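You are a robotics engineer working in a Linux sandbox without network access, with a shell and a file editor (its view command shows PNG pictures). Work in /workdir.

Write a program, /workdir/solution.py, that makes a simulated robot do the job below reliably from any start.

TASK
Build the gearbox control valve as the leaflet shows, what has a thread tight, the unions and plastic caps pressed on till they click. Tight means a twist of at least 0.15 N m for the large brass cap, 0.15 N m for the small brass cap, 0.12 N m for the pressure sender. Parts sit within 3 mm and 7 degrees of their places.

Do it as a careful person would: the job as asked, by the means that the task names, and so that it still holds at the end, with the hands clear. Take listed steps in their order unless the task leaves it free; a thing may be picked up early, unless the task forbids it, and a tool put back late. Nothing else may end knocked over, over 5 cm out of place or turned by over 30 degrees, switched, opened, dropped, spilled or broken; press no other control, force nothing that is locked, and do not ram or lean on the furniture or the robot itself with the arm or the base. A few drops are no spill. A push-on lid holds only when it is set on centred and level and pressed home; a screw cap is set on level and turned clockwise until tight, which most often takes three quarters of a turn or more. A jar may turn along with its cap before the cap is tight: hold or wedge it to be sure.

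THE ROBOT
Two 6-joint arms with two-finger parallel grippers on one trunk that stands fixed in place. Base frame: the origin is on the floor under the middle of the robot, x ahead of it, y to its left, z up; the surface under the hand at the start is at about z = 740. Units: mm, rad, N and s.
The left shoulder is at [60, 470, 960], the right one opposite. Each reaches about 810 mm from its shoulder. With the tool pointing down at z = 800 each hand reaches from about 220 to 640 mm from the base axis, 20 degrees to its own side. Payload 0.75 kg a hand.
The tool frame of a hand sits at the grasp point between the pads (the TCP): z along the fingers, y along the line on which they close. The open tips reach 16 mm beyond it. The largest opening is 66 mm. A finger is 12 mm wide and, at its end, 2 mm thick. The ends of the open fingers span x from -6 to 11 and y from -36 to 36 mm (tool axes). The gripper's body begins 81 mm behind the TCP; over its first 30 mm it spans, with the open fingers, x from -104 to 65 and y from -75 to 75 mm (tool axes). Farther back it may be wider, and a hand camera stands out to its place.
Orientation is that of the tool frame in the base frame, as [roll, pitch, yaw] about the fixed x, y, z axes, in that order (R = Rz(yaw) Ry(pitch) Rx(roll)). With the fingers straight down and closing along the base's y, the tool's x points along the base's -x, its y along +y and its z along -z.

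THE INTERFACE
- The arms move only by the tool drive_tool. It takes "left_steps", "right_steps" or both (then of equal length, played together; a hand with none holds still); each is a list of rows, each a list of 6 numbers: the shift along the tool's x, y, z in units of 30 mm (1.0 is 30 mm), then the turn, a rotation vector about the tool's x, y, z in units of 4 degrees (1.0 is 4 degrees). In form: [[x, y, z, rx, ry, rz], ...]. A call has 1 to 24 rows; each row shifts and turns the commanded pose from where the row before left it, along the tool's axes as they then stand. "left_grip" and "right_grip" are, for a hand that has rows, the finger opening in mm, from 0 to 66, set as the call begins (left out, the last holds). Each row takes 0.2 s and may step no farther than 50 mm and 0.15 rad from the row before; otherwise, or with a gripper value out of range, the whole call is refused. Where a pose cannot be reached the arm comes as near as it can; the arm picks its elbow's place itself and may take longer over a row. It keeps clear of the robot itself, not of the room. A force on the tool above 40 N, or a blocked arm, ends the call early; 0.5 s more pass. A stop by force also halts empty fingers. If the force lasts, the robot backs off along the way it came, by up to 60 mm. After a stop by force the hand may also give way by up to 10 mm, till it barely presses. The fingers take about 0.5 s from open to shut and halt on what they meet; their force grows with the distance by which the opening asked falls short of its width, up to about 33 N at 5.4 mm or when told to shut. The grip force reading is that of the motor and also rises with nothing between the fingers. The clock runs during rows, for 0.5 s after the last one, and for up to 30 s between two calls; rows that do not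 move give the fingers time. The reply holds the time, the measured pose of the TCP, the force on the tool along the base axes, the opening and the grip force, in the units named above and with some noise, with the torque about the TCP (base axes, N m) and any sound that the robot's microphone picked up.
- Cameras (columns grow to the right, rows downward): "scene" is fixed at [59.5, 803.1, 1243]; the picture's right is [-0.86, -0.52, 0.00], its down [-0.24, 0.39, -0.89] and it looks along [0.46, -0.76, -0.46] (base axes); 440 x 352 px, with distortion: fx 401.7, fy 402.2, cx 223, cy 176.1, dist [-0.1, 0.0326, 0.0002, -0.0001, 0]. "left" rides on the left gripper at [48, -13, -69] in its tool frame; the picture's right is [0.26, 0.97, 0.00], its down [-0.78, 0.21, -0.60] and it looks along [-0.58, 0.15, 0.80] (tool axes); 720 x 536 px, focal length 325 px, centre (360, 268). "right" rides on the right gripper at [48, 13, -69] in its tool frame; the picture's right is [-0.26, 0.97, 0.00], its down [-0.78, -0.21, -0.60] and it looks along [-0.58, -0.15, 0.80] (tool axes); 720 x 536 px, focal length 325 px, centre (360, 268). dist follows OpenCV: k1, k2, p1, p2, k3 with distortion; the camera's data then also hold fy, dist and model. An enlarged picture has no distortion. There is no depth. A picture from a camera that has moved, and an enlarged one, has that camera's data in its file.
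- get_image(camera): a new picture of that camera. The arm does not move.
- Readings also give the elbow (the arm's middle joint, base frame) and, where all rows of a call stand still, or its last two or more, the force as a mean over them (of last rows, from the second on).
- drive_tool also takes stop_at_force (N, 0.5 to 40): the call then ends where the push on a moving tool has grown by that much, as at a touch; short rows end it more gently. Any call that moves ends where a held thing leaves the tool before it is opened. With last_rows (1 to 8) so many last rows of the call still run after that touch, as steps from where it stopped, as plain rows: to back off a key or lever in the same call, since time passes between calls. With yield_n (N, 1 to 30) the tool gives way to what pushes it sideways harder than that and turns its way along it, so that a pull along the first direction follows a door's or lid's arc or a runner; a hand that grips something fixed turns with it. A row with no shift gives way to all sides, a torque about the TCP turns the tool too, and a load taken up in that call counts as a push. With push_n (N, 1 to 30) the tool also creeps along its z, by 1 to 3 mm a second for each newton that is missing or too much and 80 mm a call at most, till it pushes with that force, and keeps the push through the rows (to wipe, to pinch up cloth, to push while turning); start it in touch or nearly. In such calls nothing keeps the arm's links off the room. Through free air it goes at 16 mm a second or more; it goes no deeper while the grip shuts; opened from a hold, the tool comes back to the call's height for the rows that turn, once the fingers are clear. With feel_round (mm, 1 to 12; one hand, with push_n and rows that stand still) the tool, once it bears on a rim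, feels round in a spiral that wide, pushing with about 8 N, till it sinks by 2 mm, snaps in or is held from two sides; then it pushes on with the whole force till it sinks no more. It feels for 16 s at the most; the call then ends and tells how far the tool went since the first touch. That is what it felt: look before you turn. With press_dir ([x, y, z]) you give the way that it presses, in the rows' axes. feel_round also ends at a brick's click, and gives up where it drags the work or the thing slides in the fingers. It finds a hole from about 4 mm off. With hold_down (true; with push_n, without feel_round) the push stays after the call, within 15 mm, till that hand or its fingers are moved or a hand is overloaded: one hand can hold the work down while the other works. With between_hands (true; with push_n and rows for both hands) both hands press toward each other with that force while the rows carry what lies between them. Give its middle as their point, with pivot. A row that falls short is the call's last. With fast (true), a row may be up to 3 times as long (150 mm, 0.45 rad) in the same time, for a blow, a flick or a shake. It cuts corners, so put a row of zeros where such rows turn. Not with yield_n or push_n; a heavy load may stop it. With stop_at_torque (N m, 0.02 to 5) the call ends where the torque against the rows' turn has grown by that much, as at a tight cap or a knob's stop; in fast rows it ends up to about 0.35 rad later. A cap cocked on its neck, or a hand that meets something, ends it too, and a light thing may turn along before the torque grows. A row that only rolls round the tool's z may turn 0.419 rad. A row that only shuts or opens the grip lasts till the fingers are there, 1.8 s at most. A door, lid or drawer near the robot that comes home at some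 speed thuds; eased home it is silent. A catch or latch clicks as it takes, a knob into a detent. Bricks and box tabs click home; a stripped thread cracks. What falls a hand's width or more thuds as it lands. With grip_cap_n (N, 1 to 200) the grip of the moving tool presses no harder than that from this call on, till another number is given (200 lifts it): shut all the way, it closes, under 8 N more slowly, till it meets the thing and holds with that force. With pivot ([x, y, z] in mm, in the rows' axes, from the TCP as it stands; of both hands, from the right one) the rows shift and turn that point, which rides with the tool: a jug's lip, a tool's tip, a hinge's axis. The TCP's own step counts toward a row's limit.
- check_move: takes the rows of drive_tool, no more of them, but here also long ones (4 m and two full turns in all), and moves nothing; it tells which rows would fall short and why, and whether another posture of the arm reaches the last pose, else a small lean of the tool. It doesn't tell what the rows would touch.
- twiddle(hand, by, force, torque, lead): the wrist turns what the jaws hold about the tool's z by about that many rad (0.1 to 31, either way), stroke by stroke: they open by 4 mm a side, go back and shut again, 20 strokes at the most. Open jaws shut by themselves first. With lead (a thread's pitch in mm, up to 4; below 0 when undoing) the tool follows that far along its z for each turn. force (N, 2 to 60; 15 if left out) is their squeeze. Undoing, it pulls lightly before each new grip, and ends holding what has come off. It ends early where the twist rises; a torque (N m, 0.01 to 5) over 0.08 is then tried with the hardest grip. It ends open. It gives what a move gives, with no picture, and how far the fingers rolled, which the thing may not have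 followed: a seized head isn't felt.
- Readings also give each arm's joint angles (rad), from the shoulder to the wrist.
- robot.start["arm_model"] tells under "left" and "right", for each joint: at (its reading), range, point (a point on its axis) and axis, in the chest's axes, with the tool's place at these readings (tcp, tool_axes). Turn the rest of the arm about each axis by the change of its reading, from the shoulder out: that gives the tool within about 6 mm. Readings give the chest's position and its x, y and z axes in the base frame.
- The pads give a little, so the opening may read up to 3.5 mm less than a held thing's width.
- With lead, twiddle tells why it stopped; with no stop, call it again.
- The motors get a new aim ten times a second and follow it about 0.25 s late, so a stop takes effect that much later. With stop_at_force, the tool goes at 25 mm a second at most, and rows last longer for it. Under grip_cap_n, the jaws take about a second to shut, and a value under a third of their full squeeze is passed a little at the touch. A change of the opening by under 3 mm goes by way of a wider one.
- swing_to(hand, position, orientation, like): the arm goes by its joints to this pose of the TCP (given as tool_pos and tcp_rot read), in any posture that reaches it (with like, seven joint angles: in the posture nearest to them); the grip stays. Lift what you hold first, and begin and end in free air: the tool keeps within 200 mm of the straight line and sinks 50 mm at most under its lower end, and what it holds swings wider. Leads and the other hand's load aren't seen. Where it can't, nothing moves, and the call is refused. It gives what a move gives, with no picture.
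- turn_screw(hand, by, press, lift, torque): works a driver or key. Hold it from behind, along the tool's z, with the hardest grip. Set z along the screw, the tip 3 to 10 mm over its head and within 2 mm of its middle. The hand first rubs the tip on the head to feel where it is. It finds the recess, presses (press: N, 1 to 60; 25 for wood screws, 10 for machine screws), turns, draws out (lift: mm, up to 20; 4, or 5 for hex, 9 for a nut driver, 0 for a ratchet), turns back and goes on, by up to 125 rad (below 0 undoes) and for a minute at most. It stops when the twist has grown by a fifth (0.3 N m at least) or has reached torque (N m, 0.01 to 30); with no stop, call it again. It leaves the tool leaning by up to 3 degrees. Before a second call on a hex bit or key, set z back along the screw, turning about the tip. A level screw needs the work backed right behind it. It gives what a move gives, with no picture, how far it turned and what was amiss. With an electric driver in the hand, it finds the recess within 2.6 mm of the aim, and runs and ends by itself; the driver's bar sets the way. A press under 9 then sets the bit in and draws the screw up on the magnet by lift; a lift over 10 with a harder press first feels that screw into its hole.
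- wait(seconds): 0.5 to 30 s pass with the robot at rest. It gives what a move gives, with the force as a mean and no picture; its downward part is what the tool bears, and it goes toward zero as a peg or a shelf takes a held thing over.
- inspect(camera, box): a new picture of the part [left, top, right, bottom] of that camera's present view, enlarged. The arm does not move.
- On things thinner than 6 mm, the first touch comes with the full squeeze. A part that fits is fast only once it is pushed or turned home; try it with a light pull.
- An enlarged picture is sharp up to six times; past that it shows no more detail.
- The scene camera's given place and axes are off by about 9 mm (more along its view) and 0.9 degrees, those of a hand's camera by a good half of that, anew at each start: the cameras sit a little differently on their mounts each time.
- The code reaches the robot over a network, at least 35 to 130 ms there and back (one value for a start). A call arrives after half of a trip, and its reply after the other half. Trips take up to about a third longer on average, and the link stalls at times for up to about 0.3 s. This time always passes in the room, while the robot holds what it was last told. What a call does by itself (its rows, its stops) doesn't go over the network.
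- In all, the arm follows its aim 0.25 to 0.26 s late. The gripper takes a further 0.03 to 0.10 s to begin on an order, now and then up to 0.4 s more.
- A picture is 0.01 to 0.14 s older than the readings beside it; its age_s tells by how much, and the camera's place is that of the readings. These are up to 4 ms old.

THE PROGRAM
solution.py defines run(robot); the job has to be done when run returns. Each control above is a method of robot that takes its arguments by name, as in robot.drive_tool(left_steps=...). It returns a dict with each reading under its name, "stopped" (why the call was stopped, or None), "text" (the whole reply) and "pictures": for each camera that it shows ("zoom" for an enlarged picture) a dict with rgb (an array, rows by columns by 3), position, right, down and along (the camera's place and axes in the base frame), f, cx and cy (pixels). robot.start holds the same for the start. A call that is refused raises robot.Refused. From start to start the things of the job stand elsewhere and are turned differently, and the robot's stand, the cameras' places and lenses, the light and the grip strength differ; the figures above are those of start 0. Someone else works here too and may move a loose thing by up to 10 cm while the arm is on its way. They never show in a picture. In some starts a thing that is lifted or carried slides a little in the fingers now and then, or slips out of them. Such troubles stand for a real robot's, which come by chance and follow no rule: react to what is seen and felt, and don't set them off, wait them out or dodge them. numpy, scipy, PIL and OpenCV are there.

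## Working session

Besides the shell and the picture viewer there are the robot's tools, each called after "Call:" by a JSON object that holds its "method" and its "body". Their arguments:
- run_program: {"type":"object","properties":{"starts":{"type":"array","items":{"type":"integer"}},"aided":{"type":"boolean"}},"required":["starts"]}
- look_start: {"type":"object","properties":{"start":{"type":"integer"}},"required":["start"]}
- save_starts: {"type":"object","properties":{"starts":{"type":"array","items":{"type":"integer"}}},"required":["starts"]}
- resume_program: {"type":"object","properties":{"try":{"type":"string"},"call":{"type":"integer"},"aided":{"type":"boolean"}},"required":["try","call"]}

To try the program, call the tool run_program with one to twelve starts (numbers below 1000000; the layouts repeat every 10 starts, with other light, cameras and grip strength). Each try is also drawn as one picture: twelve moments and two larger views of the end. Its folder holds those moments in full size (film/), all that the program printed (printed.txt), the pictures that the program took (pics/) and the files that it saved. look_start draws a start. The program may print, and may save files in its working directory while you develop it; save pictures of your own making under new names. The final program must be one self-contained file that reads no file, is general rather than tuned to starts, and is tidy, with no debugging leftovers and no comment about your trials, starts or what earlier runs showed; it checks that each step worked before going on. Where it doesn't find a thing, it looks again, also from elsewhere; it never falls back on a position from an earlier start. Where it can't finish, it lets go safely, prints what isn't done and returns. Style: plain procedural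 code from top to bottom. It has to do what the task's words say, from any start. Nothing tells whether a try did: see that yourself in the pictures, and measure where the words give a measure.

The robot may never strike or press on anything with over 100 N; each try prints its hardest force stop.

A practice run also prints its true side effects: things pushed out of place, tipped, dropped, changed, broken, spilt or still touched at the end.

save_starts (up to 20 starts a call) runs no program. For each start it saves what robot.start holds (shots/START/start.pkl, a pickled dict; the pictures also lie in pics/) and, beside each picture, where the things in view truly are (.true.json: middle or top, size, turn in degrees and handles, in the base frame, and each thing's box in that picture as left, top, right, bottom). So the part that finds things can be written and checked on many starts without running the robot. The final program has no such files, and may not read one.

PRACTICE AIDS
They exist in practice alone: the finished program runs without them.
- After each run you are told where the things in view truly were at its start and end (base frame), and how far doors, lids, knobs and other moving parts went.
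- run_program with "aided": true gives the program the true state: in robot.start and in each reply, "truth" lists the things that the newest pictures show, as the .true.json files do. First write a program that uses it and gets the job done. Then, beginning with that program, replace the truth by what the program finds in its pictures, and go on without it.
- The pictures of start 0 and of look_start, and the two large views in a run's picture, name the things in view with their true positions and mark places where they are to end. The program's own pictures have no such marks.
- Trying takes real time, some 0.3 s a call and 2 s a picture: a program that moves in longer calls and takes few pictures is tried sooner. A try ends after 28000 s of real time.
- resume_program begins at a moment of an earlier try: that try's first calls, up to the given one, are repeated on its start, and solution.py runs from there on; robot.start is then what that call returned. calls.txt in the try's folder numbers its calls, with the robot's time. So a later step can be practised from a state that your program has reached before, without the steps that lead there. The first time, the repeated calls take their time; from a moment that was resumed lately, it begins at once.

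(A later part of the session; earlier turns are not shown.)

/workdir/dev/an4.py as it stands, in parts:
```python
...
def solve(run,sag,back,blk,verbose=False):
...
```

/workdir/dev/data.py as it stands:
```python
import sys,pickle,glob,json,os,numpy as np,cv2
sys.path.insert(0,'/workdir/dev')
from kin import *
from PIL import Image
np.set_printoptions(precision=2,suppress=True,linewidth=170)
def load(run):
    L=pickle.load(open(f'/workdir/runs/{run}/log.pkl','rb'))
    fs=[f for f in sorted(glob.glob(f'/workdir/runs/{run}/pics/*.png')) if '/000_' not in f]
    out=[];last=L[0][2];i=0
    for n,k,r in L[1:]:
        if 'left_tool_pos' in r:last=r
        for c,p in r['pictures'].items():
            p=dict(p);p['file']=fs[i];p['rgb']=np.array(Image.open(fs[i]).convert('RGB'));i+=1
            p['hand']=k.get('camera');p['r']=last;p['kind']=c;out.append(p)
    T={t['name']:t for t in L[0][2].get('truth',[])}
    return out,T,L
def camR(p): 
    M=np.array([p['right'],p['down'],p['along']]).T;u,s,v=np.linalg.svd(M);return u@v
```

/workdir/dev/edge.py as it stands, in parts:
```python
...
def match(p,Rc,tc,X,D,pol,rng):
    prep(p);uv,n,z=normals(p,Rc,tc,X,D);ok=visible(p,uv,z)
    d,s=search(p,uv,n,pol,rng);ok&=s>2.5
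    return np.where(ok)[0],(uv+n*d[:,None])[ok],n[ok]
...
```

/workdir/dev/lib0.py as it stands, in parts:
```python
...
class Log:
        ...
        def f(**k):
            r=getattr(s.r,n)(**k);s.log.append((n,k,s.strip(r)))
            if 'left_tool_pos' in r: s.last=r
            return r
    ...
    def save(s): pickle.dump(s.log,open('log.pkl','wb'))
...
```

View /workdir/m.png

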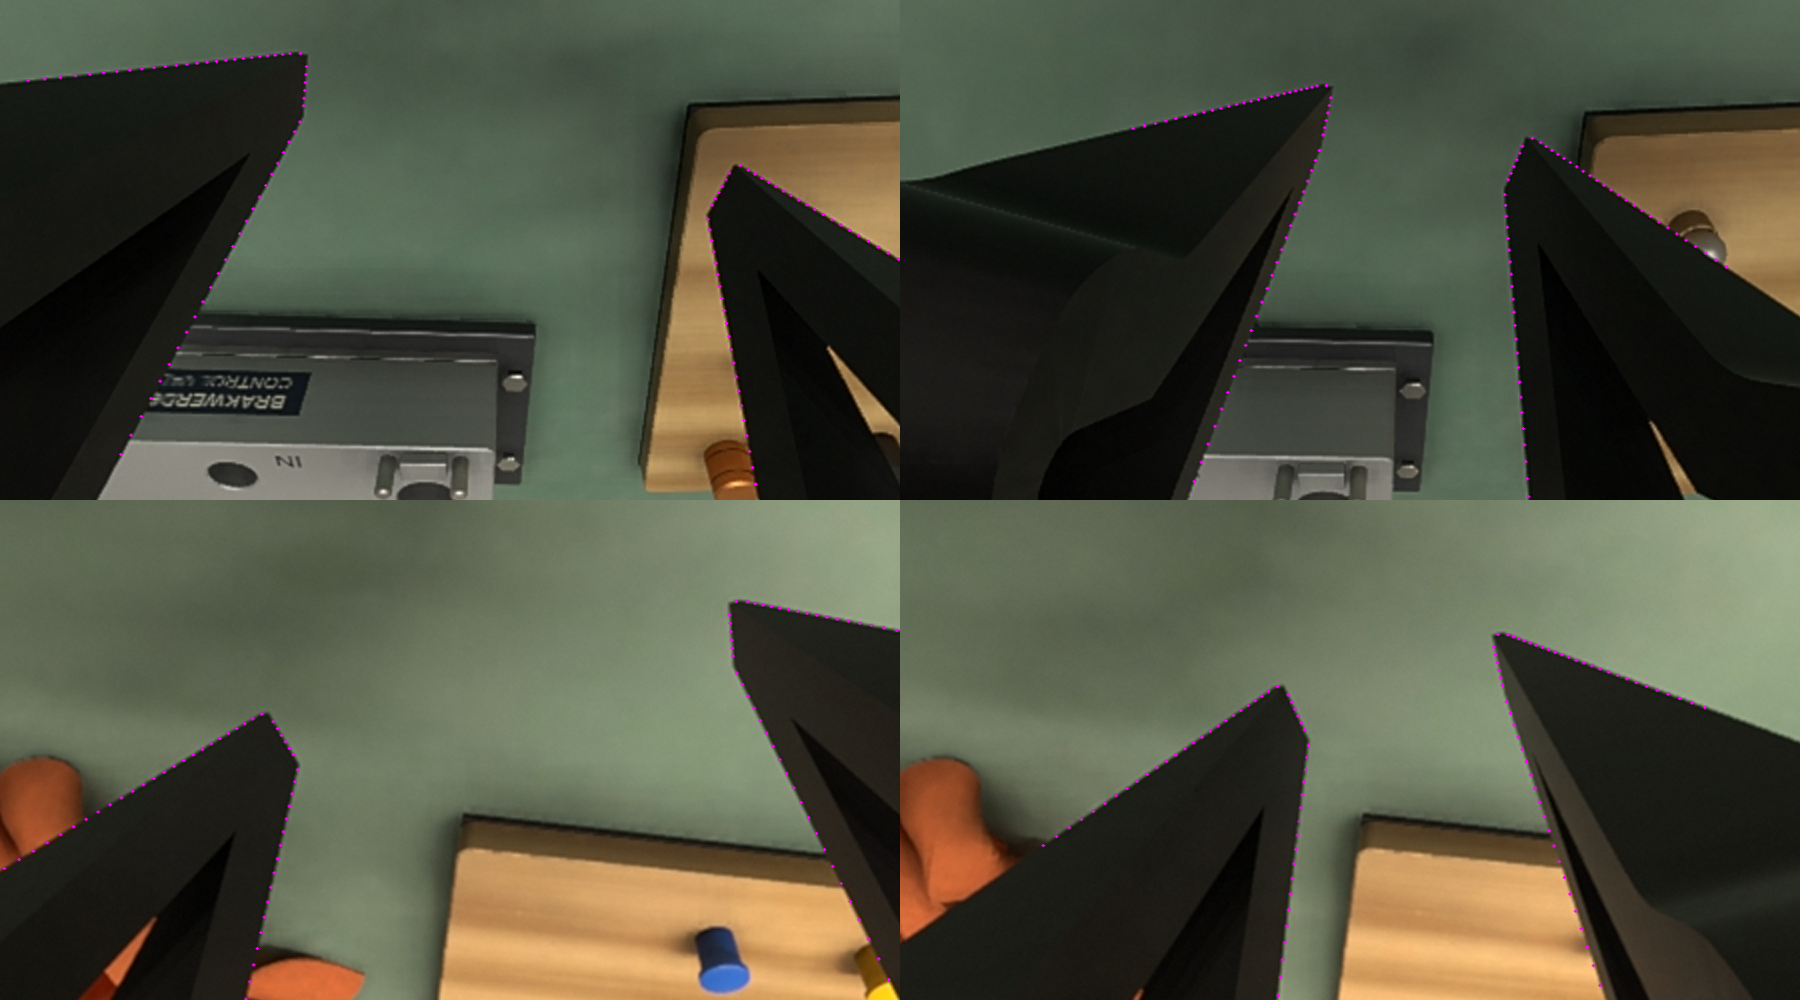

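```bash
cd /workdir
mkdir -p src; cat > src/10_arm.py <<'E'
"""Builds the gearbox control valve.

Units are mm, rad and N, except where a name says degrees. Poses are (position, rotation matrix) in the
base frame. The joint readings are off by some degrees, so both arms first calibrate themselves on the
valve block, the two boards and their own fingertips; all later poses are true ones.
"""
import cv2
import numpy as np
from scipy.optimize import least_squares
from scipy.spatial.transform import Rotation

HANDS = ("left", "right")
UP = np.array([0.0, 0.0, 1.0])
TABLE_Z = 740.0


class Trouble(Exception):
    """A step did not work."""


# ---------------------------------------------------------------- arm geometry

SHOULDER = {"left": np.array([60.0, 470.0, 960.0]), "right": np.array([60.0, -470.0, 960.0])}
UPPER_ARM, FOREARM, HAND_LENGTH = np.array([59.55, 0.0, 300.0]), 300.0, 199.8
JOINT_SIGN = {"left": np.array([-1, 1, 1, -1, 1, -1]), "right": np.ones(6)}
FULL_REACH = 598.0
ARM = {}


def rot_z(angle):
    c, s = np.cos(angle), np.sin(angle)
    return np.array([[c, -s, 0], [s, c, 0], [0, 0, 1.0]])


def rot_y(angle):
    c, s = np.cos(angle), np.sin(angle)
    return np.array([[c, 0, s], [0, 1.0, 0], [-s, 0, c]])


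def rot(vector):
    return cv2.Rodrigues(np.asarray(vector, float))[0]


def rot_vector(R):
    return Rotation.from_matrix(R).as_rotvec()


def leaning(yaw, lean):
    """Fingers down, but leaning so that they point away along yaw (both in degrees)."""
    return rot_z(np.radians(yaw)) @ rot_y(-np.radians(lean)) @ np.diag([-1.0, 1.0, -1.0])


def bearing(hand, point):
    """Direction from the shoulder to a point, in degrees."""
    return np.degrees(np.arctan2(point[1] - SHOULDER[hand][1], point[0] - SHOULDER[hand][0]))


def forward(hand, q):
    upper = rot_z(q[0]) @ rot_y(q[1])
    fore = upper @ rot_y(q[2])
    R = fore @ rot_z(q[3]) @ rot_y(q[4]) @ rot_z(q[5])
    return SHOULDER[hand] + upper @ UPPER_ARM + fore[:, 2] * FOREARM + R[:, 2] * HAND_LENGTH, R


def jacobian(hand, q):
    upper = rot_z(q[0]) @ rot_y(q[1])
    fore = upper @ rot_y(q[2])
    rolled = fore @ rot_z(q[3])
    along = (rolled @ rot_y(q[4]))[:, 2]
    wrist = along * HAND_LENGTH
    elbow = wrist + fore[:, 2] * FOREARM
    shoulder = elbow + upper @ UPPER_ARM
    axes = np.array([UP, upper[:, 1], upper[:, 1], fore[:, 2], rolled[:, 1], along])
    return np.vstack([np.cross(axes, [shoulder, shoulder, elbow, wrist, wrist, wrist]).T, axes.T])


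def stretch(hand, p, R):
    """Distance from the shoulder to the wrist."""
    return np.linalg.norm(p - R[:, 2] * HAND_LENGTH - SHOULDER[hand])


def inverse(hand, p, R):
    wrist = p - R[:, 2] * HAND_LENGTH - SHOULDER[hand]
    upper, kink = np.linalg.norm(UPPER_ARM), np.arctan2(UPPER_ARM[0], UPPER_ARM[2])
    bend = np.arccos(np.clip((wrist @ wrist - upper**2 - FOREARM**2) / (2 * upper * FOREARM), -1, 0.993))
    base = np.arctan2(wrist[1], wrist[0])
    lift = np.arctan2(np.hypot(wrist[0], wrist[1]), wrist[2]) - kink
    lift -= np.arctan2(FOREARM * np.sin(bend), upper + FOREARM * np.cos(bend))
    M = (rot_z(base) @ rot_y(lift + bend + kink)).T @ R
    return np.array([base, lift, bend + kink, np.arctan2(M[1, 2], M[0, 2]), np.arccos(np.clip(M[2, 2], -1, 1)),
                     np.arctan2(M[2, 1], -M[2, 0])])


def gravity_load(q):
    """Rough torque of the arm's own weight on each joint, in N m."""
    upper, fore = q[1] + 0.196, q[1] + q[2]
    outward = np.sin(fore) * np.cos(q[4]) + np.cos(fore) * np.sin(q[4]) * np.cos(q[3])
    pitch = np.cos(fore) * np.sin(q[4]) + np.sin(fore) * np.cos(q[4]) * np.cos(q[3])
    elbow = 3.7 * np.sin(fore) + 0.8 * outward
    return np.array([0, 6.0 * np.sin(upper) + elbow, elbow, -0.8 * np.sin(fore) * np.sin(q[4]) * np.sin(q[3]), 0.8 * pitch, 0])


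def true_joints(q, errors):
    """errors: 6 joint offsets, 6 sags per N m, then the camera mount's turn and shift."""
    return q + errors[:6] + errors[6:12] * gravity_load(q)


def true_pose(hand, q=None):
    return forward(hand, true_joints(ARM[hand]["q"] if q is None else q, ARM[hand]["errors"]))


def joints_for(hand, p, R):
    """The joint readings at which the tool truly has this pose."""
    wanted = q = inverse(hand, p, R)
    for _ in range(3):
        q = q + wanted - true_joints(q, ARM[hand]["errors"])
    return q


def read_joints(hand, reply):
    """Joint angles refined by the pose readings, which have more digits."""
    q = np.array(reply[hand + "_joint angles"])[[0, 1, 3, 4, 5, 6]] * JOINT_SIGN[hand]
    p, R = forward(hand, q)
    read = Rotation.from_euler("xyz", reply[hand + "_tcp_rot"]).as_matrix()
    weight = np.array([16, 16, 16, 1500, 1500, 1500])
    miss = np.r_[reply[hand + "_tool_pos"] - p, rot_vector(read @ R.T)] * weight
    A = np.vstack([jacobian(hand, q) * weight[:, None], np.eye(6) * 2500])
    return q + np.linalg.lstsq(A, np.r_[miss, np.zeros(6)], rcond=None)[0]


def note_readings(reply):
    for hand in HANDS:
        ARM[hand].update(q=read_joints(hand, reply), width=reply[hand + "_width"], force=np.array(reply[hand + "_wrist_force"]),
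                         torque=np.array(reply[hand + "_wrist_torque"]))


# ---------------------------------------------------------------- moving

def begin_arms(start):
    for hand in HANDS:
        q = np.array(start["arm_model"][hand]["at"])[[0, 1, 3, 4, 5, 6]] * JOINT_SIGN[hand]
        p, R = forward(hand, q)
        picture = start["pictures"][hand]
        ARM[hand] = {"errors": np.zeros(18), "command": q, "heading": np.ones(6), "grip": 66.0,
                     "lag": np.array([[2.5, 30, 10, 2.5, 5, 3.5], [-2.5, -8.5, -7, -2.5, -2, -3.5]]) / 1000,
                     "mount": (R.T @ (picture["position"] - p), R.T @ camera_axes(picture))}
    note_readings(start)


def send(robot, hand, commands, rest=1, grip=None, **options):
    """Drives through a list of commanded joint angles."""
    arm = ARM[hand]
    p, R = forward(hand, arm["command"])
    rows = []
    for q in commands:
        p_next, R_next = forward(hand, q)
        turn = rot_vector(R.T @ R_next)
        parts = int(max(np.linalg.norm(p_next - p) / 48, np.linalg.norm(turn) / 0.14)) + 1
        shift = (p_next - p) / parts
        for _ in range(parts):
            rows.append((R.T @ shift / 30).tolist() + (np.degrees(turn) / parts / 4).tolist())
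            R = R @ rot(turn / parts)
        p = p_next
        arm["command"] = q
    rows += [[0.0] * 6] * rest
    if grip is not None:
        arm["grip"] = options[hand + "_grip"] = float(np.clip(grip, 0, 66))
    for first in range(0, len(rows), 24):
        reply = robot.drive_tool(**{hand + "_steps": rows[first:first + 24]}, **options)
        note_readings(reply)
        if reply["stopped"]:
            arm["command"] = arm["q"]
            break
    return reply


def command_for(hand, q, heading):
    """Friction keeps each joint behind its command, by an amount that depends on the way it is going."""
    lag = ARM[hand]["lag"]
    return q - np.where(heading > 0, lag[1], lag[0])


def follow(robot, hand, poses, free=True, **options):
    """Moves through true poses. In free air, what is left between command and joint is learned as its lag."""
    arm = ARM[hand]
    before = last = arm["q"]
    commands = []
    for pose in poses:
        q = joints_for(hand, *pose)
        arm["heading"] = np.where(np.abs(q - last) > 2e-4, np.sign(q - last), arm["heading"])
        commands.append(command_for(hand, q, arm["heading"]))
        last = q
    reply = send(robot, hand, commands, **options)
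    if free and not reply["stopped"]:
        lag = arm["q"] - arm["command"]
        for joint, heading in enumerate(arm["heading"]):
            known = arm["lag"][int(heading > 0)]
            moved = (arm["q"][joint] - before[joint]) * heading > 5e-4
            if moved or (known[joint] - lag[joint]) * heading > 0:
                known[joint] += 0.8 * (lag[joint] - known[joint])
    return reply


def line_to(start, end, step=30.0, turn_step=0.09):
    turn = rot_vector(start[1].T @ end[1])
    count = int(max(np.linalg.norm(end[0] - start[0]) / step, np.linalg.norm(turn) / turn_step)) + 1
    return [(start[0] + (end[0] - start[0]) * k / count, start[1] @ rot(turn * k / count)) for k in range(1, count + 1)]


def move(robot, hand, *waypoints, step=30.0, **options):
    """Straight lines through the waypoints."""
    poses = [true_pose(hand)]
    for p, R in waypoints:
        poses += line_to(poses[-1], (np.asarray(p, float), R), step)
    reply = follow(robot, hand, poses[1:], **options)
    if reply["stopped"] and options.get("free", True):
        raise Trouble(f"the {hand} arm was stopped: {reply['stopped']}")
    return reply
E
cat > src/20_see.py <<'E'


# ---------------------------------------------------------------- fitting edge models to pictures
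# An edge model is (points, tangents, polarity). Polarity +1 means that the picture is brighter to the
# right of the tangent, -1 darker, 0 either.

def camera_axes(picture):
    u, _, v = np.linalg.svd(np.array([picture["right"], picture["down"], picture["along"]]).T)
    return u @ v


def camera_mount(hand, errors=None):
    errors = ARM[hand]["errors"] if errors is None else errors
    p, R = ARM[hand]["mount"]
    return p + errors[15:18], rot(errors[12:15]) @ R


def camera_pose(view, errors=None):
    errors = ARM[view["hand"]]["errors"] if errors is None else errors
    return compose(forward(view["hand"], true_joints(view["q"], errors)), camera_mount(view["hand"], errors))


def compose(outer, inner):
    return outer[0] + outer[1] @ inner[0], outer[1] @ inner[1]


def relative(frame, pose):
    return frame[1].T @ (pose[0] - frame[0]), frame[1].T @ pose[1]


def make_view(hand, picture):
    mount_p, mount_R = ARM[hand]["mount"]
    R = camera_axes(picture) @ mount_R.T
    rgb = picture["rgb"].astype(np.float32)
    return {"hand": hand, "q": inverse(hand, picture["position"] - R @ mount_p, R), "width": ARM[hand]["width"],
            "f": picture["f"], "centre": np.array([picture["cx"], picture["cy"]]) - 0.5, "rgb": rgb,
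            "smooth": cv2.GaussianBlur(rgb, (0, 0), 0.8)}


def look(robot, hand):
    view = make_view(hand, robot.get_image(camera=hand)["pictures"][hand])
    view["hidden"] = finger_mask(view)
    return view


def project(view, pose, points):
    """Pixels and depths of a thing's points; pose is the thing's pose in the camera's frame."""
    seen = points @ pose[1].T + pose[0]
    depth = np.maximum(seen[:, 2], 1.0)
    return seen[:, :2] / depth[:, None] * view["f"] + view["centre"], depth


def segment(a, b, count, polarity=0):
    a, b = np.array(a, float), np.array(b, float)
    points = a + np.outer((np.arange(count) + 0.5) / count, b - a)
    return points, np.tile((b - a) / np.linalg.norm(b - a), (count, 1)), np.full(count, polarity)


def circle(centre, radius, count, polarity=0):
    a = np.arange(count) * 2 * np.pi / count
    return centre + radius * np.c_[np.cos(a), np.sin(a), 0 * a], np.c_[-np.sin(a), np.cos(a), 0 * a], np.full(count, polarity)


def joined(edges):
    return tuple(np.concatenate(column) for column in zip(*edges))


def some(edges, keep):
    return tuple(column[keep] for column in edges)


def outline(view, pose, edges):
    """The edges that fall in the free part of the picture, with their pixels and normals there."""
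    pixels, depth = project(view, pose, edges[0])
    height, width = view["rgb"].shape[:2]
    keep = (depth > 15) & (pixels > 4).all(1) & (pixels < [width - 5, height - 5]).all(1)
    if "hidden" in view:
        keep[keep] = ~view["hidden"][pixels[keep, 1].astype(int), pixels[keep, 0].astype(int)]
    edges, pixels = some(edges, keep), pixels[keep]
    tangent = project(view, pose, edges[0] + 0.1 * edges[1])[0] - pixels
    tangent /= np.linalg.norm(tangent, axis=1)[:, None] + 1e-12
    return edges, pixels, np.c_[-tangent[:, 1], tangent[:, 0]]


def sample(image, pixels):
    pixels = pixels.astype(np.float32)
    return cv2.remap(image, pixels[..., 0], pixels[..., 1], cv2.INTER_LINEAR, borderMode=cv2.BORDER_REPLICATE)


def nearest_edges(view, pixels, normals, polarity, reach):
    """Distance along each normal to the best edge within reach, and that edge's strength."""
    steps = np.arange(-reach - 1, reach + 1.01, 0.5)
    line = pixels[:, None] + normals[:, None] * steps[None, :, None]
    aside = np.c_[-normals[:, 1], normals[:, 0]][:, None]
    profile = sum(sample(view["smooth"], line + aside * k) for k in (-1, 0, 1)) / 3
    slope, steps = profile[:, 2:] - profile[:, :-2], steps[1:-1]
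    strength = np.where(polarity[:, None] == 0, np.sqrt((slope**2).mean(2) + 3 * slope.var(2)), slope.mean(2) * polarity[:, None])
    middle = strength[:, 1:-1]
    peak = (middle >= strength[:, 2:]) & (middle > strength[:, :-2])
    merit = peak * np.sqrt(np.maximum(middle, 0)) * np.exp(-0.5 * (steps[1:-1] / (0.8 * reach))**2)
    best, row = merit.argmax(1) + 1, np.arange(len(pixels))
    a, b, c = strength[row, best - 1], strength[row, best], strength[row, best + 1]
    return steps[best] + np.clip(0.25 * (a - c) / np.minimum(a - 2 * b + c, -1e-6), -0.5, 0.5), b * (merit.max(1) > 0)


def nudged(pose, change):
    """A pose shifted and turned in its own axes."""
    return pose[0] + pose[1] @ change[:3], pose[1] @ rot(change[3:])


def difference(pose, other):
    p, R = relative(pose, other)
    return np.r_[p, rot_vector(R)]


def fit_edges(shots, pose, doubt, reaches, expected=None):
    """Fits a thing's pose. shots are (view, camera pose, edge model as a function of the camera's place in the
    thing's frame); doubt is how far the six pose values may lie from the expected ones, in the thing's axes.
    Returns the pose, the share and the number of edge points that agree, and their information matrix."""
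    expected = pose if expected is None else expected
    stiffness = np.diag(1 / np.array(doubt, float)**2)
    share, count, information = 0.0, 0, np.zeros((6, 6))
    for reach in reaches:
        matches, total = [], 0
        for view, camera, model in shots:
            edges, pixels, normals = outline(view, relative(camera, pose), model(relative(pose, camera)[0]))
            total += len(pixels)
            if len(pixels):
                distance, strength = nearest_edges(view, pixels, normals, edges[2], reach)
                good = strength > 2.0
                matches.append((view, camera, edges[0][good], (pixels + normals * distance[:, None])[good], normals[good]))
        if sum(len(match[2]) for match in matches) < 8:
            return pose, 0.0, 0, np.zeros((6, 6))
        for _ in range(4):
            misses, slopes = [], []
            for view, camera, points, found, normals in matches:
                p, R = relative(camera, pose)
                pixels, depth = project(view, (p, R), points)
                pull = np.c_[normals * view["f"], -((pixels - view["centre"]) * normals).sum(1)] / depth[:, None] @ R
                misses.append(((found - pixels) * normals).sum(1))
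                slopes.append(np.c_[pull, np.cross(points, pull)])
            miss, slope = np.concatenate(misses), np.vstack(slopes)
            weight = 1 / (1 + (miss / max(0.4, reach / 4))**2) / max(1.0, reach / 3)**2
            information = slope.T @ (slope * weight[:, None])
            pull = slope.T @ (miss * weight) + stiffness @ difference(pose, expected)
            pose = nudged(pose, np.linalg.solve(information + stiffness, pull))
        count = int((np.abs(miss) < 0.9).sum())
        share = count / total
    return pose, share, count, information


# ---------------------------------------------------------------- the fingers as the camera sees them

def finger_edges(width, eye):
    edges = []
    for side in (-1, 1):
        near, far, back, outer, outer_end = [
            (x, side * (width / 2 + y), z)
            for x, y, z in ((8.55, -0.04, 16), (-1.6, -0.04, 16), (-18.96, 4.84, -32.85), (8.14, 1.91, 16), (15.05, 16.88, -17.85))]
        edges.append(segment(outer, outer_end, 25, -side))
        if width / 2 - side * eye[1] > 6:
            edges += [segment(far, back, 25, side), some(segment(near, far, 10, side), slice(1, -1))]
    return joined(edges)


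def finger_mask(view):
    """The pixels that the fingers cover, and a little more."""
    mask = np.zeros(view["rgb"].shape[:2], np.uint8)
    tool = relative(camera_mount(view["hand"]), (np.zeros(3), np.eye(3)))
    tip = [(8.55, 0, 16), (-1.6, 0, 16), (8.14, 1.9, 16), (-30, 8, -64), (21, 30, -48), (20, 4, -40)]
    knuckle = [(20, 1, -40), (27, 3, -48), (27, 40, -48), (22, 60, -60), (25, 1, -66), (-30, 8, -64), (-30, 60, -64)]
    for side in (-1, 1):
        for corners in (tip, knuckle):
            points = np.array([(x, side * (view["width"] / 2 + y), z) for x, y, z in corners])
            pixels = np.clip(project(view, tool, points)[0], -20000, 20000)
            cv2.fillConvexPoly(mask, cv2.convexHull(pixels.astype(np.int32)), 1)
    margin = 2 * int(3 * view["f"] / 325) + 1
    return cv2.dilate(mask, np.ones((margin, margin), np.uint8)) > 0


def fit_fingers(views):
    """The tool's pose in the camera's frame, from pictures of the fingers at different openings."""
    nominal = relative(ARM[views[0]["hand"]]["mount"], (np.zeros(3), np.eye(3)))
    shifts = np.mgrid[-16:17:2, -14:15:1, -16:17:2].reshape(3, -1).T
    score = np.zeros(len(shifts))
    for view in views:
        light = cv2.GaussianBlur(np.log(view["rgb"].mean(2) + 10), (0, 0), 2.5)
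        gradient = np.dstack([cv2.Sobel(light, -1, 1, 0), cv2.Sobel(light, -1, 0, 1)])
        edges, _, normals = outline(view, nominal, finger_edges(view["width"], ARM[view["hand"]]["mount"][0]))
        pixels = project(view, nominal, (edges[0] + shifts[:, None]).reshape(-1, 3))[0].reshape(len(shifts), -1, 2)
        score += (sample(gradient, pixels) * normals * edges[2][:, None]).sum((1, 2))
    origin = (np.zeros(3), np.eye(3))
    shots = [(view, origin, lambda eye, width=view["width"]: finger_edges(width, eye)) for view in views]
    guess = nudged(nominal, np.r_[shifts[score.argmax()], 0, 0, 0])
    return fit_edges(shots, guess, [8, 8, 8, 0.01, 0.01, 0.01], (10, 6, 3, 2), nominal)


# ---------------------------------------------------------------- the block and the boards
# Their frames lie on their top faces, with x along the block's front to its right end and y to the rear.

BLOCK_HEIGHT, BOARD_HEIGHT = 48.0, 18.0
PORTS = {  # x, y, height of the rim, radius of the bore
    "spool": (-70, -12, 0, 11.2), "in": (0, -25, 0, 8.75), "out": (52, -25, 0, 6.15), "sender": (76, 22, 0, 7.15),
    "large": (-26, 22, 8, 10.2), "small": (28, 23, 8, 7.2)}
BOARD_SIZE = {"left board": (99.0, 99.0), "right board": (99.0, 99.0)}
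FIXTURE_HEIGHT = {"block": BLOCK_HEIGHT, "left board": BOARD_HEIGHT, "right board": BOARD_HEIGHT}
FIXTURES = {}  # x, y, z, yaw of each
SIGHTINGS = []
FILLED = set()


def fixture_pose(name, values=None):
    values = FIXTURES[name] if values is None else values
    return values[:3], rot_z(values[3])


def block_edges(eye):
    edges = [circle(np.array([x, y, z]), radius, 28, 1) for port, (x, y, z, radius) in PORTS.items() if port not in FILLED]
    edges += [segment((-50, -45, 0), (90, -45, 0), 30), segment((95, -40, 0), (95, 40, 0), 20),
              segment((90, 45, 0), (-90, 45, 0), 36), segment((-95, 40, 0), (-95, -20, 0), 16)]
    if eye[1] < -65:
        label = [(-23.9, -45, -31.5), (76, -45, -31.5), (76, -45, -11.85), (-23.9, -45, -11.85)]
        edges += [segment(label[k], label[(k + 1) % 4], 5 if k % 2 else 14, 1) for k in range(4)]
    return joined(edges)


def board_edges(name, eye):
    x, y = BOARD_SIZE[name]
    corners = [(-x, -y, 0), (x, -y, 0), (x, y, 0), (-x, y, 0)]
    return joined([some(segment(corners[k], corners[(k + 1) % 4], 50), slice(3, -3)) for k in range(4)])


def fixture_model(name):
    return block_edges if name == "block" else lambda eye: board_edges(name, eye)


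def from_above(view, image, height, corner, size, cell):
    """A picture resampled on a level grid (rows along x), and where that is in plain view."""
    x, y = np.meshgrid(corner[0] + cell * np.arange(size[0]), corner[1] + cell * np.arange(size[1]), indexing="ij")
    world = relative(camera_pose(view), (np.zeros(3), np.eye(3)))
    pixels, depth = project(view, world, np.c_[x.ravel(), y.ravel(), np.full(x.size, height)])
    pixels = np.clip(pixels, -50, 2000).reshape(*x.shape, 2)
    seen = (depth.reshape(x.shape) > 20) & (pixels > 2).all(2) & (pixels < np.array(image.shape[1::-1]) - 3).all(2)
    return sample(image, pixels), seen & (sample(view["hidden"].astype(np.float32), pixels) < 0.5)


def tint(view):
    """Logarithms of red and blue against green, relative to the table's colour."""
    light = np.log(view["smooth"] + 4) - np.log(ARM[view["hand"]]["table colour"] + 4)
    return light[..., 0] - light[..., 1], light[..., 2] - light[..., 1]


def fixture_guesses(view, name):
    """The likeliest places of a board (a wooden square) or of the block (six dark holes) in a picture."""
    cell, half = 2.0, 66
    corner, size = (250, -550 if name == "right board" else -200), (260, 420)
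    height = TABLE_Z + FIXTURE_HEIGHT[name]
    red, blue = tint(view)
    if name == "block":
        light = np.log(view["rgb"].mean(2) + 4)
        top, seen = from_above(view, light, height, corner, size, cell)
        grey = from_above(view, ((red > 0.08) & (red < 0.45) & (blue > -0.1)).astype(np.float32), height, corner, size, cell)[0]
        pits = cv2.morphologyEx(cv2.GaussianBlur(top, (0, 0), 1.2), cv2.MORPH_BLACKHAT, np.ones((15, 15), np.uint8))
        evidence = cv2.dilate(np.minimum(cv2.GaussianBlur(pits, (0, 0), 1.5), 0.6) * seen, np.ones((3, 3), np.uint8))
        evidence *= cv2.blur(grey, (15, 15))
    else:
        wood, seen = from_above(view, ((red > 0.3) & (red < 0.85) & (blue < -0.1)).astype(np.float32), height, corner, size, cell)
        evidence = (2 * wood - 1) * seen
    x, y = np.mgrid[-half:half + 1, -half:half + 1] * cell
    guesses = []
    for yaw in np.radians(np.arange(-150, -29, 4) if name == "block" else np.arange(-134, -45, 4)):
        along, across = np.cos(yaw) * x + np.sin(yaw) * y, np.cos(yaw) * y - np.sin(yaw) * x
        for scale in (0.92, 1.0, 1.08):
            if name == "block":
                shape = sum(np.hypot(along - scale * px, across - scale * py) < 3 for px, py, _, _ in PORTS.values())
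                shape = shape / shape.sum() - 1.0 * (inside := (np.abs(along) < 90) & (np.abs(across) < 40)) / inside.sum()
            else:
                out = np.maximum(np.abs(along) - scale * BOARD_SIZE[name][0], np.abs(across) - scale * BOARD_SIZE[name][1])
                shape = 1.0 * (out < 0) - 2.0 * ((out > 0) & (out < 16))
            score = cv2.filter2D(evidence.astype(np.float32), -1, shape.astype(np.float32), borderType=cv2.BORDER_CONSTANT)
            if name != "block":
                side = corner[1] + cell * np.arange(size[1]) > 100
                score[:, side != (name == "left board")] = -1e9
            i, j = np.unravel_index(score.argmax(), score.shape)
            eye = camera_pose(view)[0]
            place = eye + (np.array([corner[0] + cell * i, corner[1] + cell * j, height]) - eye) / scale
            guesses.append((score[i, j], (place, rot_z(yaw))))
    return [pose for _, pose in sorted(guesses, key=lambda guess: -guess[0])[:8]]


def sight_fixture(view, name, loose=False):
    """Fits the block or a board in a picture and keeps the result for the calibration. True if it was found."""
    camera = camera_pose(view)
    shots = [(view, camera, fixture_model(name))]
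    if loose or name not in FIXTURES:
        fits = [fit_edges(shots, guess, [20, 20, 20, 0.1, 0.1, 0.1], (14, 10, 6, 3, 2)) for guess in fixture_guesses(view, name)]
    else:
        fits = [fit_edges(shots, fixture_pose(name), [4, 4, 4, 0.03, 0.03, 0.03], reaches) for reaches in ((10, 6, 3, 2), (4, 2, 2))]
    pose, share, count, information = max(fits, key=lambda fit: fit[2])
    if share < 0.6 or count < (110 if name == "block" else 80):
        return False
    if name not in FIXTURES:
        FIXTURES[name] = np.r_[pose[0][:2], TABLE_Z + FIXTURE_HEIGHT[name], np.arctan2(pose[1][1, 0], pose[1][0, 0])]
    SIGHTINGS.append({"hand": view["hand"], "q": view["q"], "name": name, "pose": relative(camera, pose),
                      "weight": weight_of(information, [0.15, 0.15, 0.15, 0.002, 0.002, 0.001])})
    return True


def weight_of(information, floor):
    """The matrix that turns a pose difference into residuals, trusting no value to less than its floor."""
    covariance = np.linalg.inv(information + 1e-6 * np.eye(6)) + np.diag(np.square(floor))
    return np.linalg.cholesky(np.linalg.inv(covariance)).T


def calibrate():
    """Solves for the errors of both arms and the places of the fixtures from all sightings so far."""
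    names = list(FIXTURES)
    usual = np.r_[np.zeros(6), 0, 0, 0, 0.008, 0.008, 0, np.zeros(6)]
    spread = np.r_[0.03, 0.02, 0.02, 0.06, 0.03, 0.06, 1e-5, 0.0005, 0.001, 0.005, 0.005, 1e-5, [0.008] * 3, [8] * 3]

    def residuals(x):
        errors = dict(zip(HANDS, x[:36].reshape(2, 18)))
        places = dict(zip(names, x[36:].reshape(-1, 4)))
        out = [(errors[hand] - usual) / spread for hand in HANDS]
        out += [[(places[name][2] - TABLE_Z - FIXTURE_HEIGHT[name]) / 0.3] for name in names]
        for hand in HANDS:
            tool, weight = ARM[hand]["fingers"]
            out.append(weight @ difference(tool, relative(camera_mount(hand, errors[hand]), (np.zeros(3), np.eye(3)))))
        for seen in SIGHTINGS:
            predicted = relative(camera_pose(seen, errors[seen["hand"]]), fixture_pose(seen["name"], places[seen["name"]]))
            miss = seen["weight"] @ difference(seen["pose"], predicted)
            out.append(miss / (1 + miss @ miss / 25)**0.25)
        return np.concatenate(out)

    x = np.concatenate([ARM[hand]["errors"] for hand in HANDS] + [FIXTURES[name] for name in names])
    x = least_squares(residuals, x, x_scale="jac", max_nfev=12).x
    for k, hand in enumerate(HANDS):
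        ARM[hand]["errors"] = x[18 * k:18 * k + 18]
    FIXTURES.update(zip(names, x[36:].reshape(-1, 4)))
E
cat > dev/off.py <<'E'
# offline harness: exec the sources
import glob,sys,pickle,numpy as np
from PIL import Image
exec(''.join(open(f).read() for f in sorted(glob.glob('/workdir/src/[1-8]*.py'))))
from data import load
np.set_printoptions(precision=2,suppress=True,linewidth=170)
def view_of(p,mask=True):
    note_readings(p['r']);v=make_view(p['hand'],p)
    if mask:v['hidden']=finger_mask(v)
    return v
def overlay(v,pose,edges,k=2,mask=False,crop=None,gamma=1):
    im=cv2.resize((255*(v['rgb']/255)**gamma).astype('u1'),None,fx=k,fy=k,interpolation=cv2.INTER_CUBIC)
    if mask:
        cs=cv2.findContours(cv2.resize(v['hidden'].astype('u1'),None,fx=k,fy=k),cv2.RETR_LIST,cv2.CHAIN_APPROX_NONE)[0];cv2.drawContours(im,cs,-1,(0,255,255),1)
    px=outline(v,pose,edges)[1]
    for u in px:cv2.circle(im,tuple(((u+.5)*k*16-8).astype(int).tolist()),16,(255,0,255),-1,cv2.LINE_AA,4)
    if crop:
        c=((px.min(0)+px.max(0))/2*k if len(px) else np.array([360,268])*k).astype(int)
        im=cv2.copyMakeBorder(im,crop,crop,crop,crop,cv2.BORDER_CONSTANT)[c[1]+crop//2:c[1]+crop//2+crop,c[0]+crop//2:c[0]+crop//2+crop].copy()
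    return im
def grid(ims,cols,f='/workdir/m.png',sc=1):
    ims=list(ims)+[0*ims[0]]*(-len(ims)%cols)
    im=np.vstack([np.hstack(ims[i:i+cols]) for i in range(0,len(ims),cols)])
    Image.fromarray(cv2.resize(im,None,fx=sc,fy=sc,interpolation=cv2.INTER_AREA)).save(f)
E
cat > dev/t1.py <<'E'
from off import *
import time
ims=[]
for s in (0,4,6):
    P,T,L=load(f'007_start{s}');begin_arms(L[0][2]);FIXTURES.clear();SIGHTINGS.clear()
    for h,PP in(('left',P[:5]),('right',P[5:10])):
        vs=[view_of(PP[i],False) for i in (0,2)];f=fit_fingers(vs);ARM[h]['fingers']=(f[0],weight_of(f[3],[.1,.05,.1,.004,.002,.002]))
        ARM[h]['table colour']=np.median(vs[0]['rgb'][10:120].reshape(-1,3),0)
        print(s,h,f[1:3],ARM[h]['table colour'],ARM[h]['mount'][0])
    calibrate();print(ARM['left']['errors'][15:],ARM['right']['errors'][15:])
    if s==4:
        for p in (P[0],P[3],P[7],P[8]):
            v=view_of(p);ims.append(overlay(v,ARM[p['hand']]['fingers'][0],finger_edges(v['width'],ARM[p['hand']]['mount'][0]),1,True))
    P,T,L=load(f'006_start{s}')
    for p in P[:22:3]:
        t=time.time();v=view_of(p);ok=sight_fixture(v,'block',len(SIGHTINGS)<2)
        if ok:calibrate()
        print(int(ok),end=' ')
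    print(FIXTURES['block'],T['valve block']['centre'],np.degrees(FIXTURES['block'][3]),T['valve block']['yaw'],np.degrees(ARM['left']['errors'][:15]),time.time()-t)
    # board outline in truth frame
    for name,p,ref in(('left board',P[24],'yellow spring'),('right board',P[33],'steel outlet union')):
        v=view_of(p);g=fixture_guesses(v,name)[0];print(name,g[0],T[ref]['centre'])
        if name=='left board':
            pose=(np.r_[T[ref]['centre'][:2],758.],rot_z(np.radians(T[ref]['yaw'])))
        else: pose=g
        ims.append(overlay(v,relative(camera_pose(v),pose),board_edges(name,0),1))
grid(ims,4,sc=.7)
E
cd dev; time python3 t1.py
```

```text
0 left (0.9899497487437185, 197) [100. 119.  99.] [ 48.09 -13.57 -69.19]
0 right (0.9849246231155779, 196) [88. 96. 76.] [ 48.14  13.4  -69.33]
[ 2.23  0.87 -3.34] [ 9.44 -2.17 -5.84]
1 1 1 1 1 1 1 1 [496.51 124.36 788.28  -1.83] [495.0, 118.0, 774.0] -104.93373303740336 -105.0 [-0.    0.75  0.57  2.02 -0.83  1.26 -0.   -0.05  0.04  0.16 -0.05 -0.    0.27 -0.7  -0.41] 0.7090358734130859
left board [496. 392. 758.] [503.0, 385.0, 761.0]
right board [ 492. -168.  758.] [499.0, -159.0, 765.0]
4 left (0.9949748743718593, 198) [111. 131. 106.] [ 48.28 -13.64 -69.05]
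4 right (0.9949748743718593, 198) [142. 154. 126.] [ 48.21  13.44 -69.76]
[ 7.34 -1.63  1.94] [2.08 3.22 7.41]
1 1 1 1 1 1 1 1 [575.89 118.71 788.22  -1.62] [565.0, 104.0, 774.0] -92.81987797633657 -94.0 [ 0.01  1.15  0.06  4.38 -1.09  1.44  0.   -0.05 -0.02  0.64  0.02  0.   -0.   -0.45  0.07] 1.1184475421905518
left board [502. 400. 758.] [506.0, 389.0, 761.0]
right board [ 528. -158.  758.] [535.0, -149.0, 765.0]
6 left (0.9849246231155779, 196) [119. 137. 110.] [ 48.75 -13.16 -69.25]
6 right (1.0, 232) [118. 135. 115.] [ 47.83  13.75 -69.3 ]
[-0.46 -0.42 -1.41] [ 2.26 -5.3   1.67]
1 1 1 1 1 1 1 1 [544.59  97.69 788.17  -1.17] [548.0, 110.0, 774.0] -66.94845778036574 -66.0 [-0.    1.17 -0.68 -3.04 -0.47 -3.41  0.   -0.04  0.01  0.5   0.45  0.    0.3  -0.11 -0.62] 1.1158466339111328
left board [498. 396. 758.] [502.0, 406.0, 761.0]
right board [ 505.51 -147.26  769.29] [508.0, -149.0, 765.0]
real	0m39.788s
user	0m53.800s
sys	0m0.745s
```

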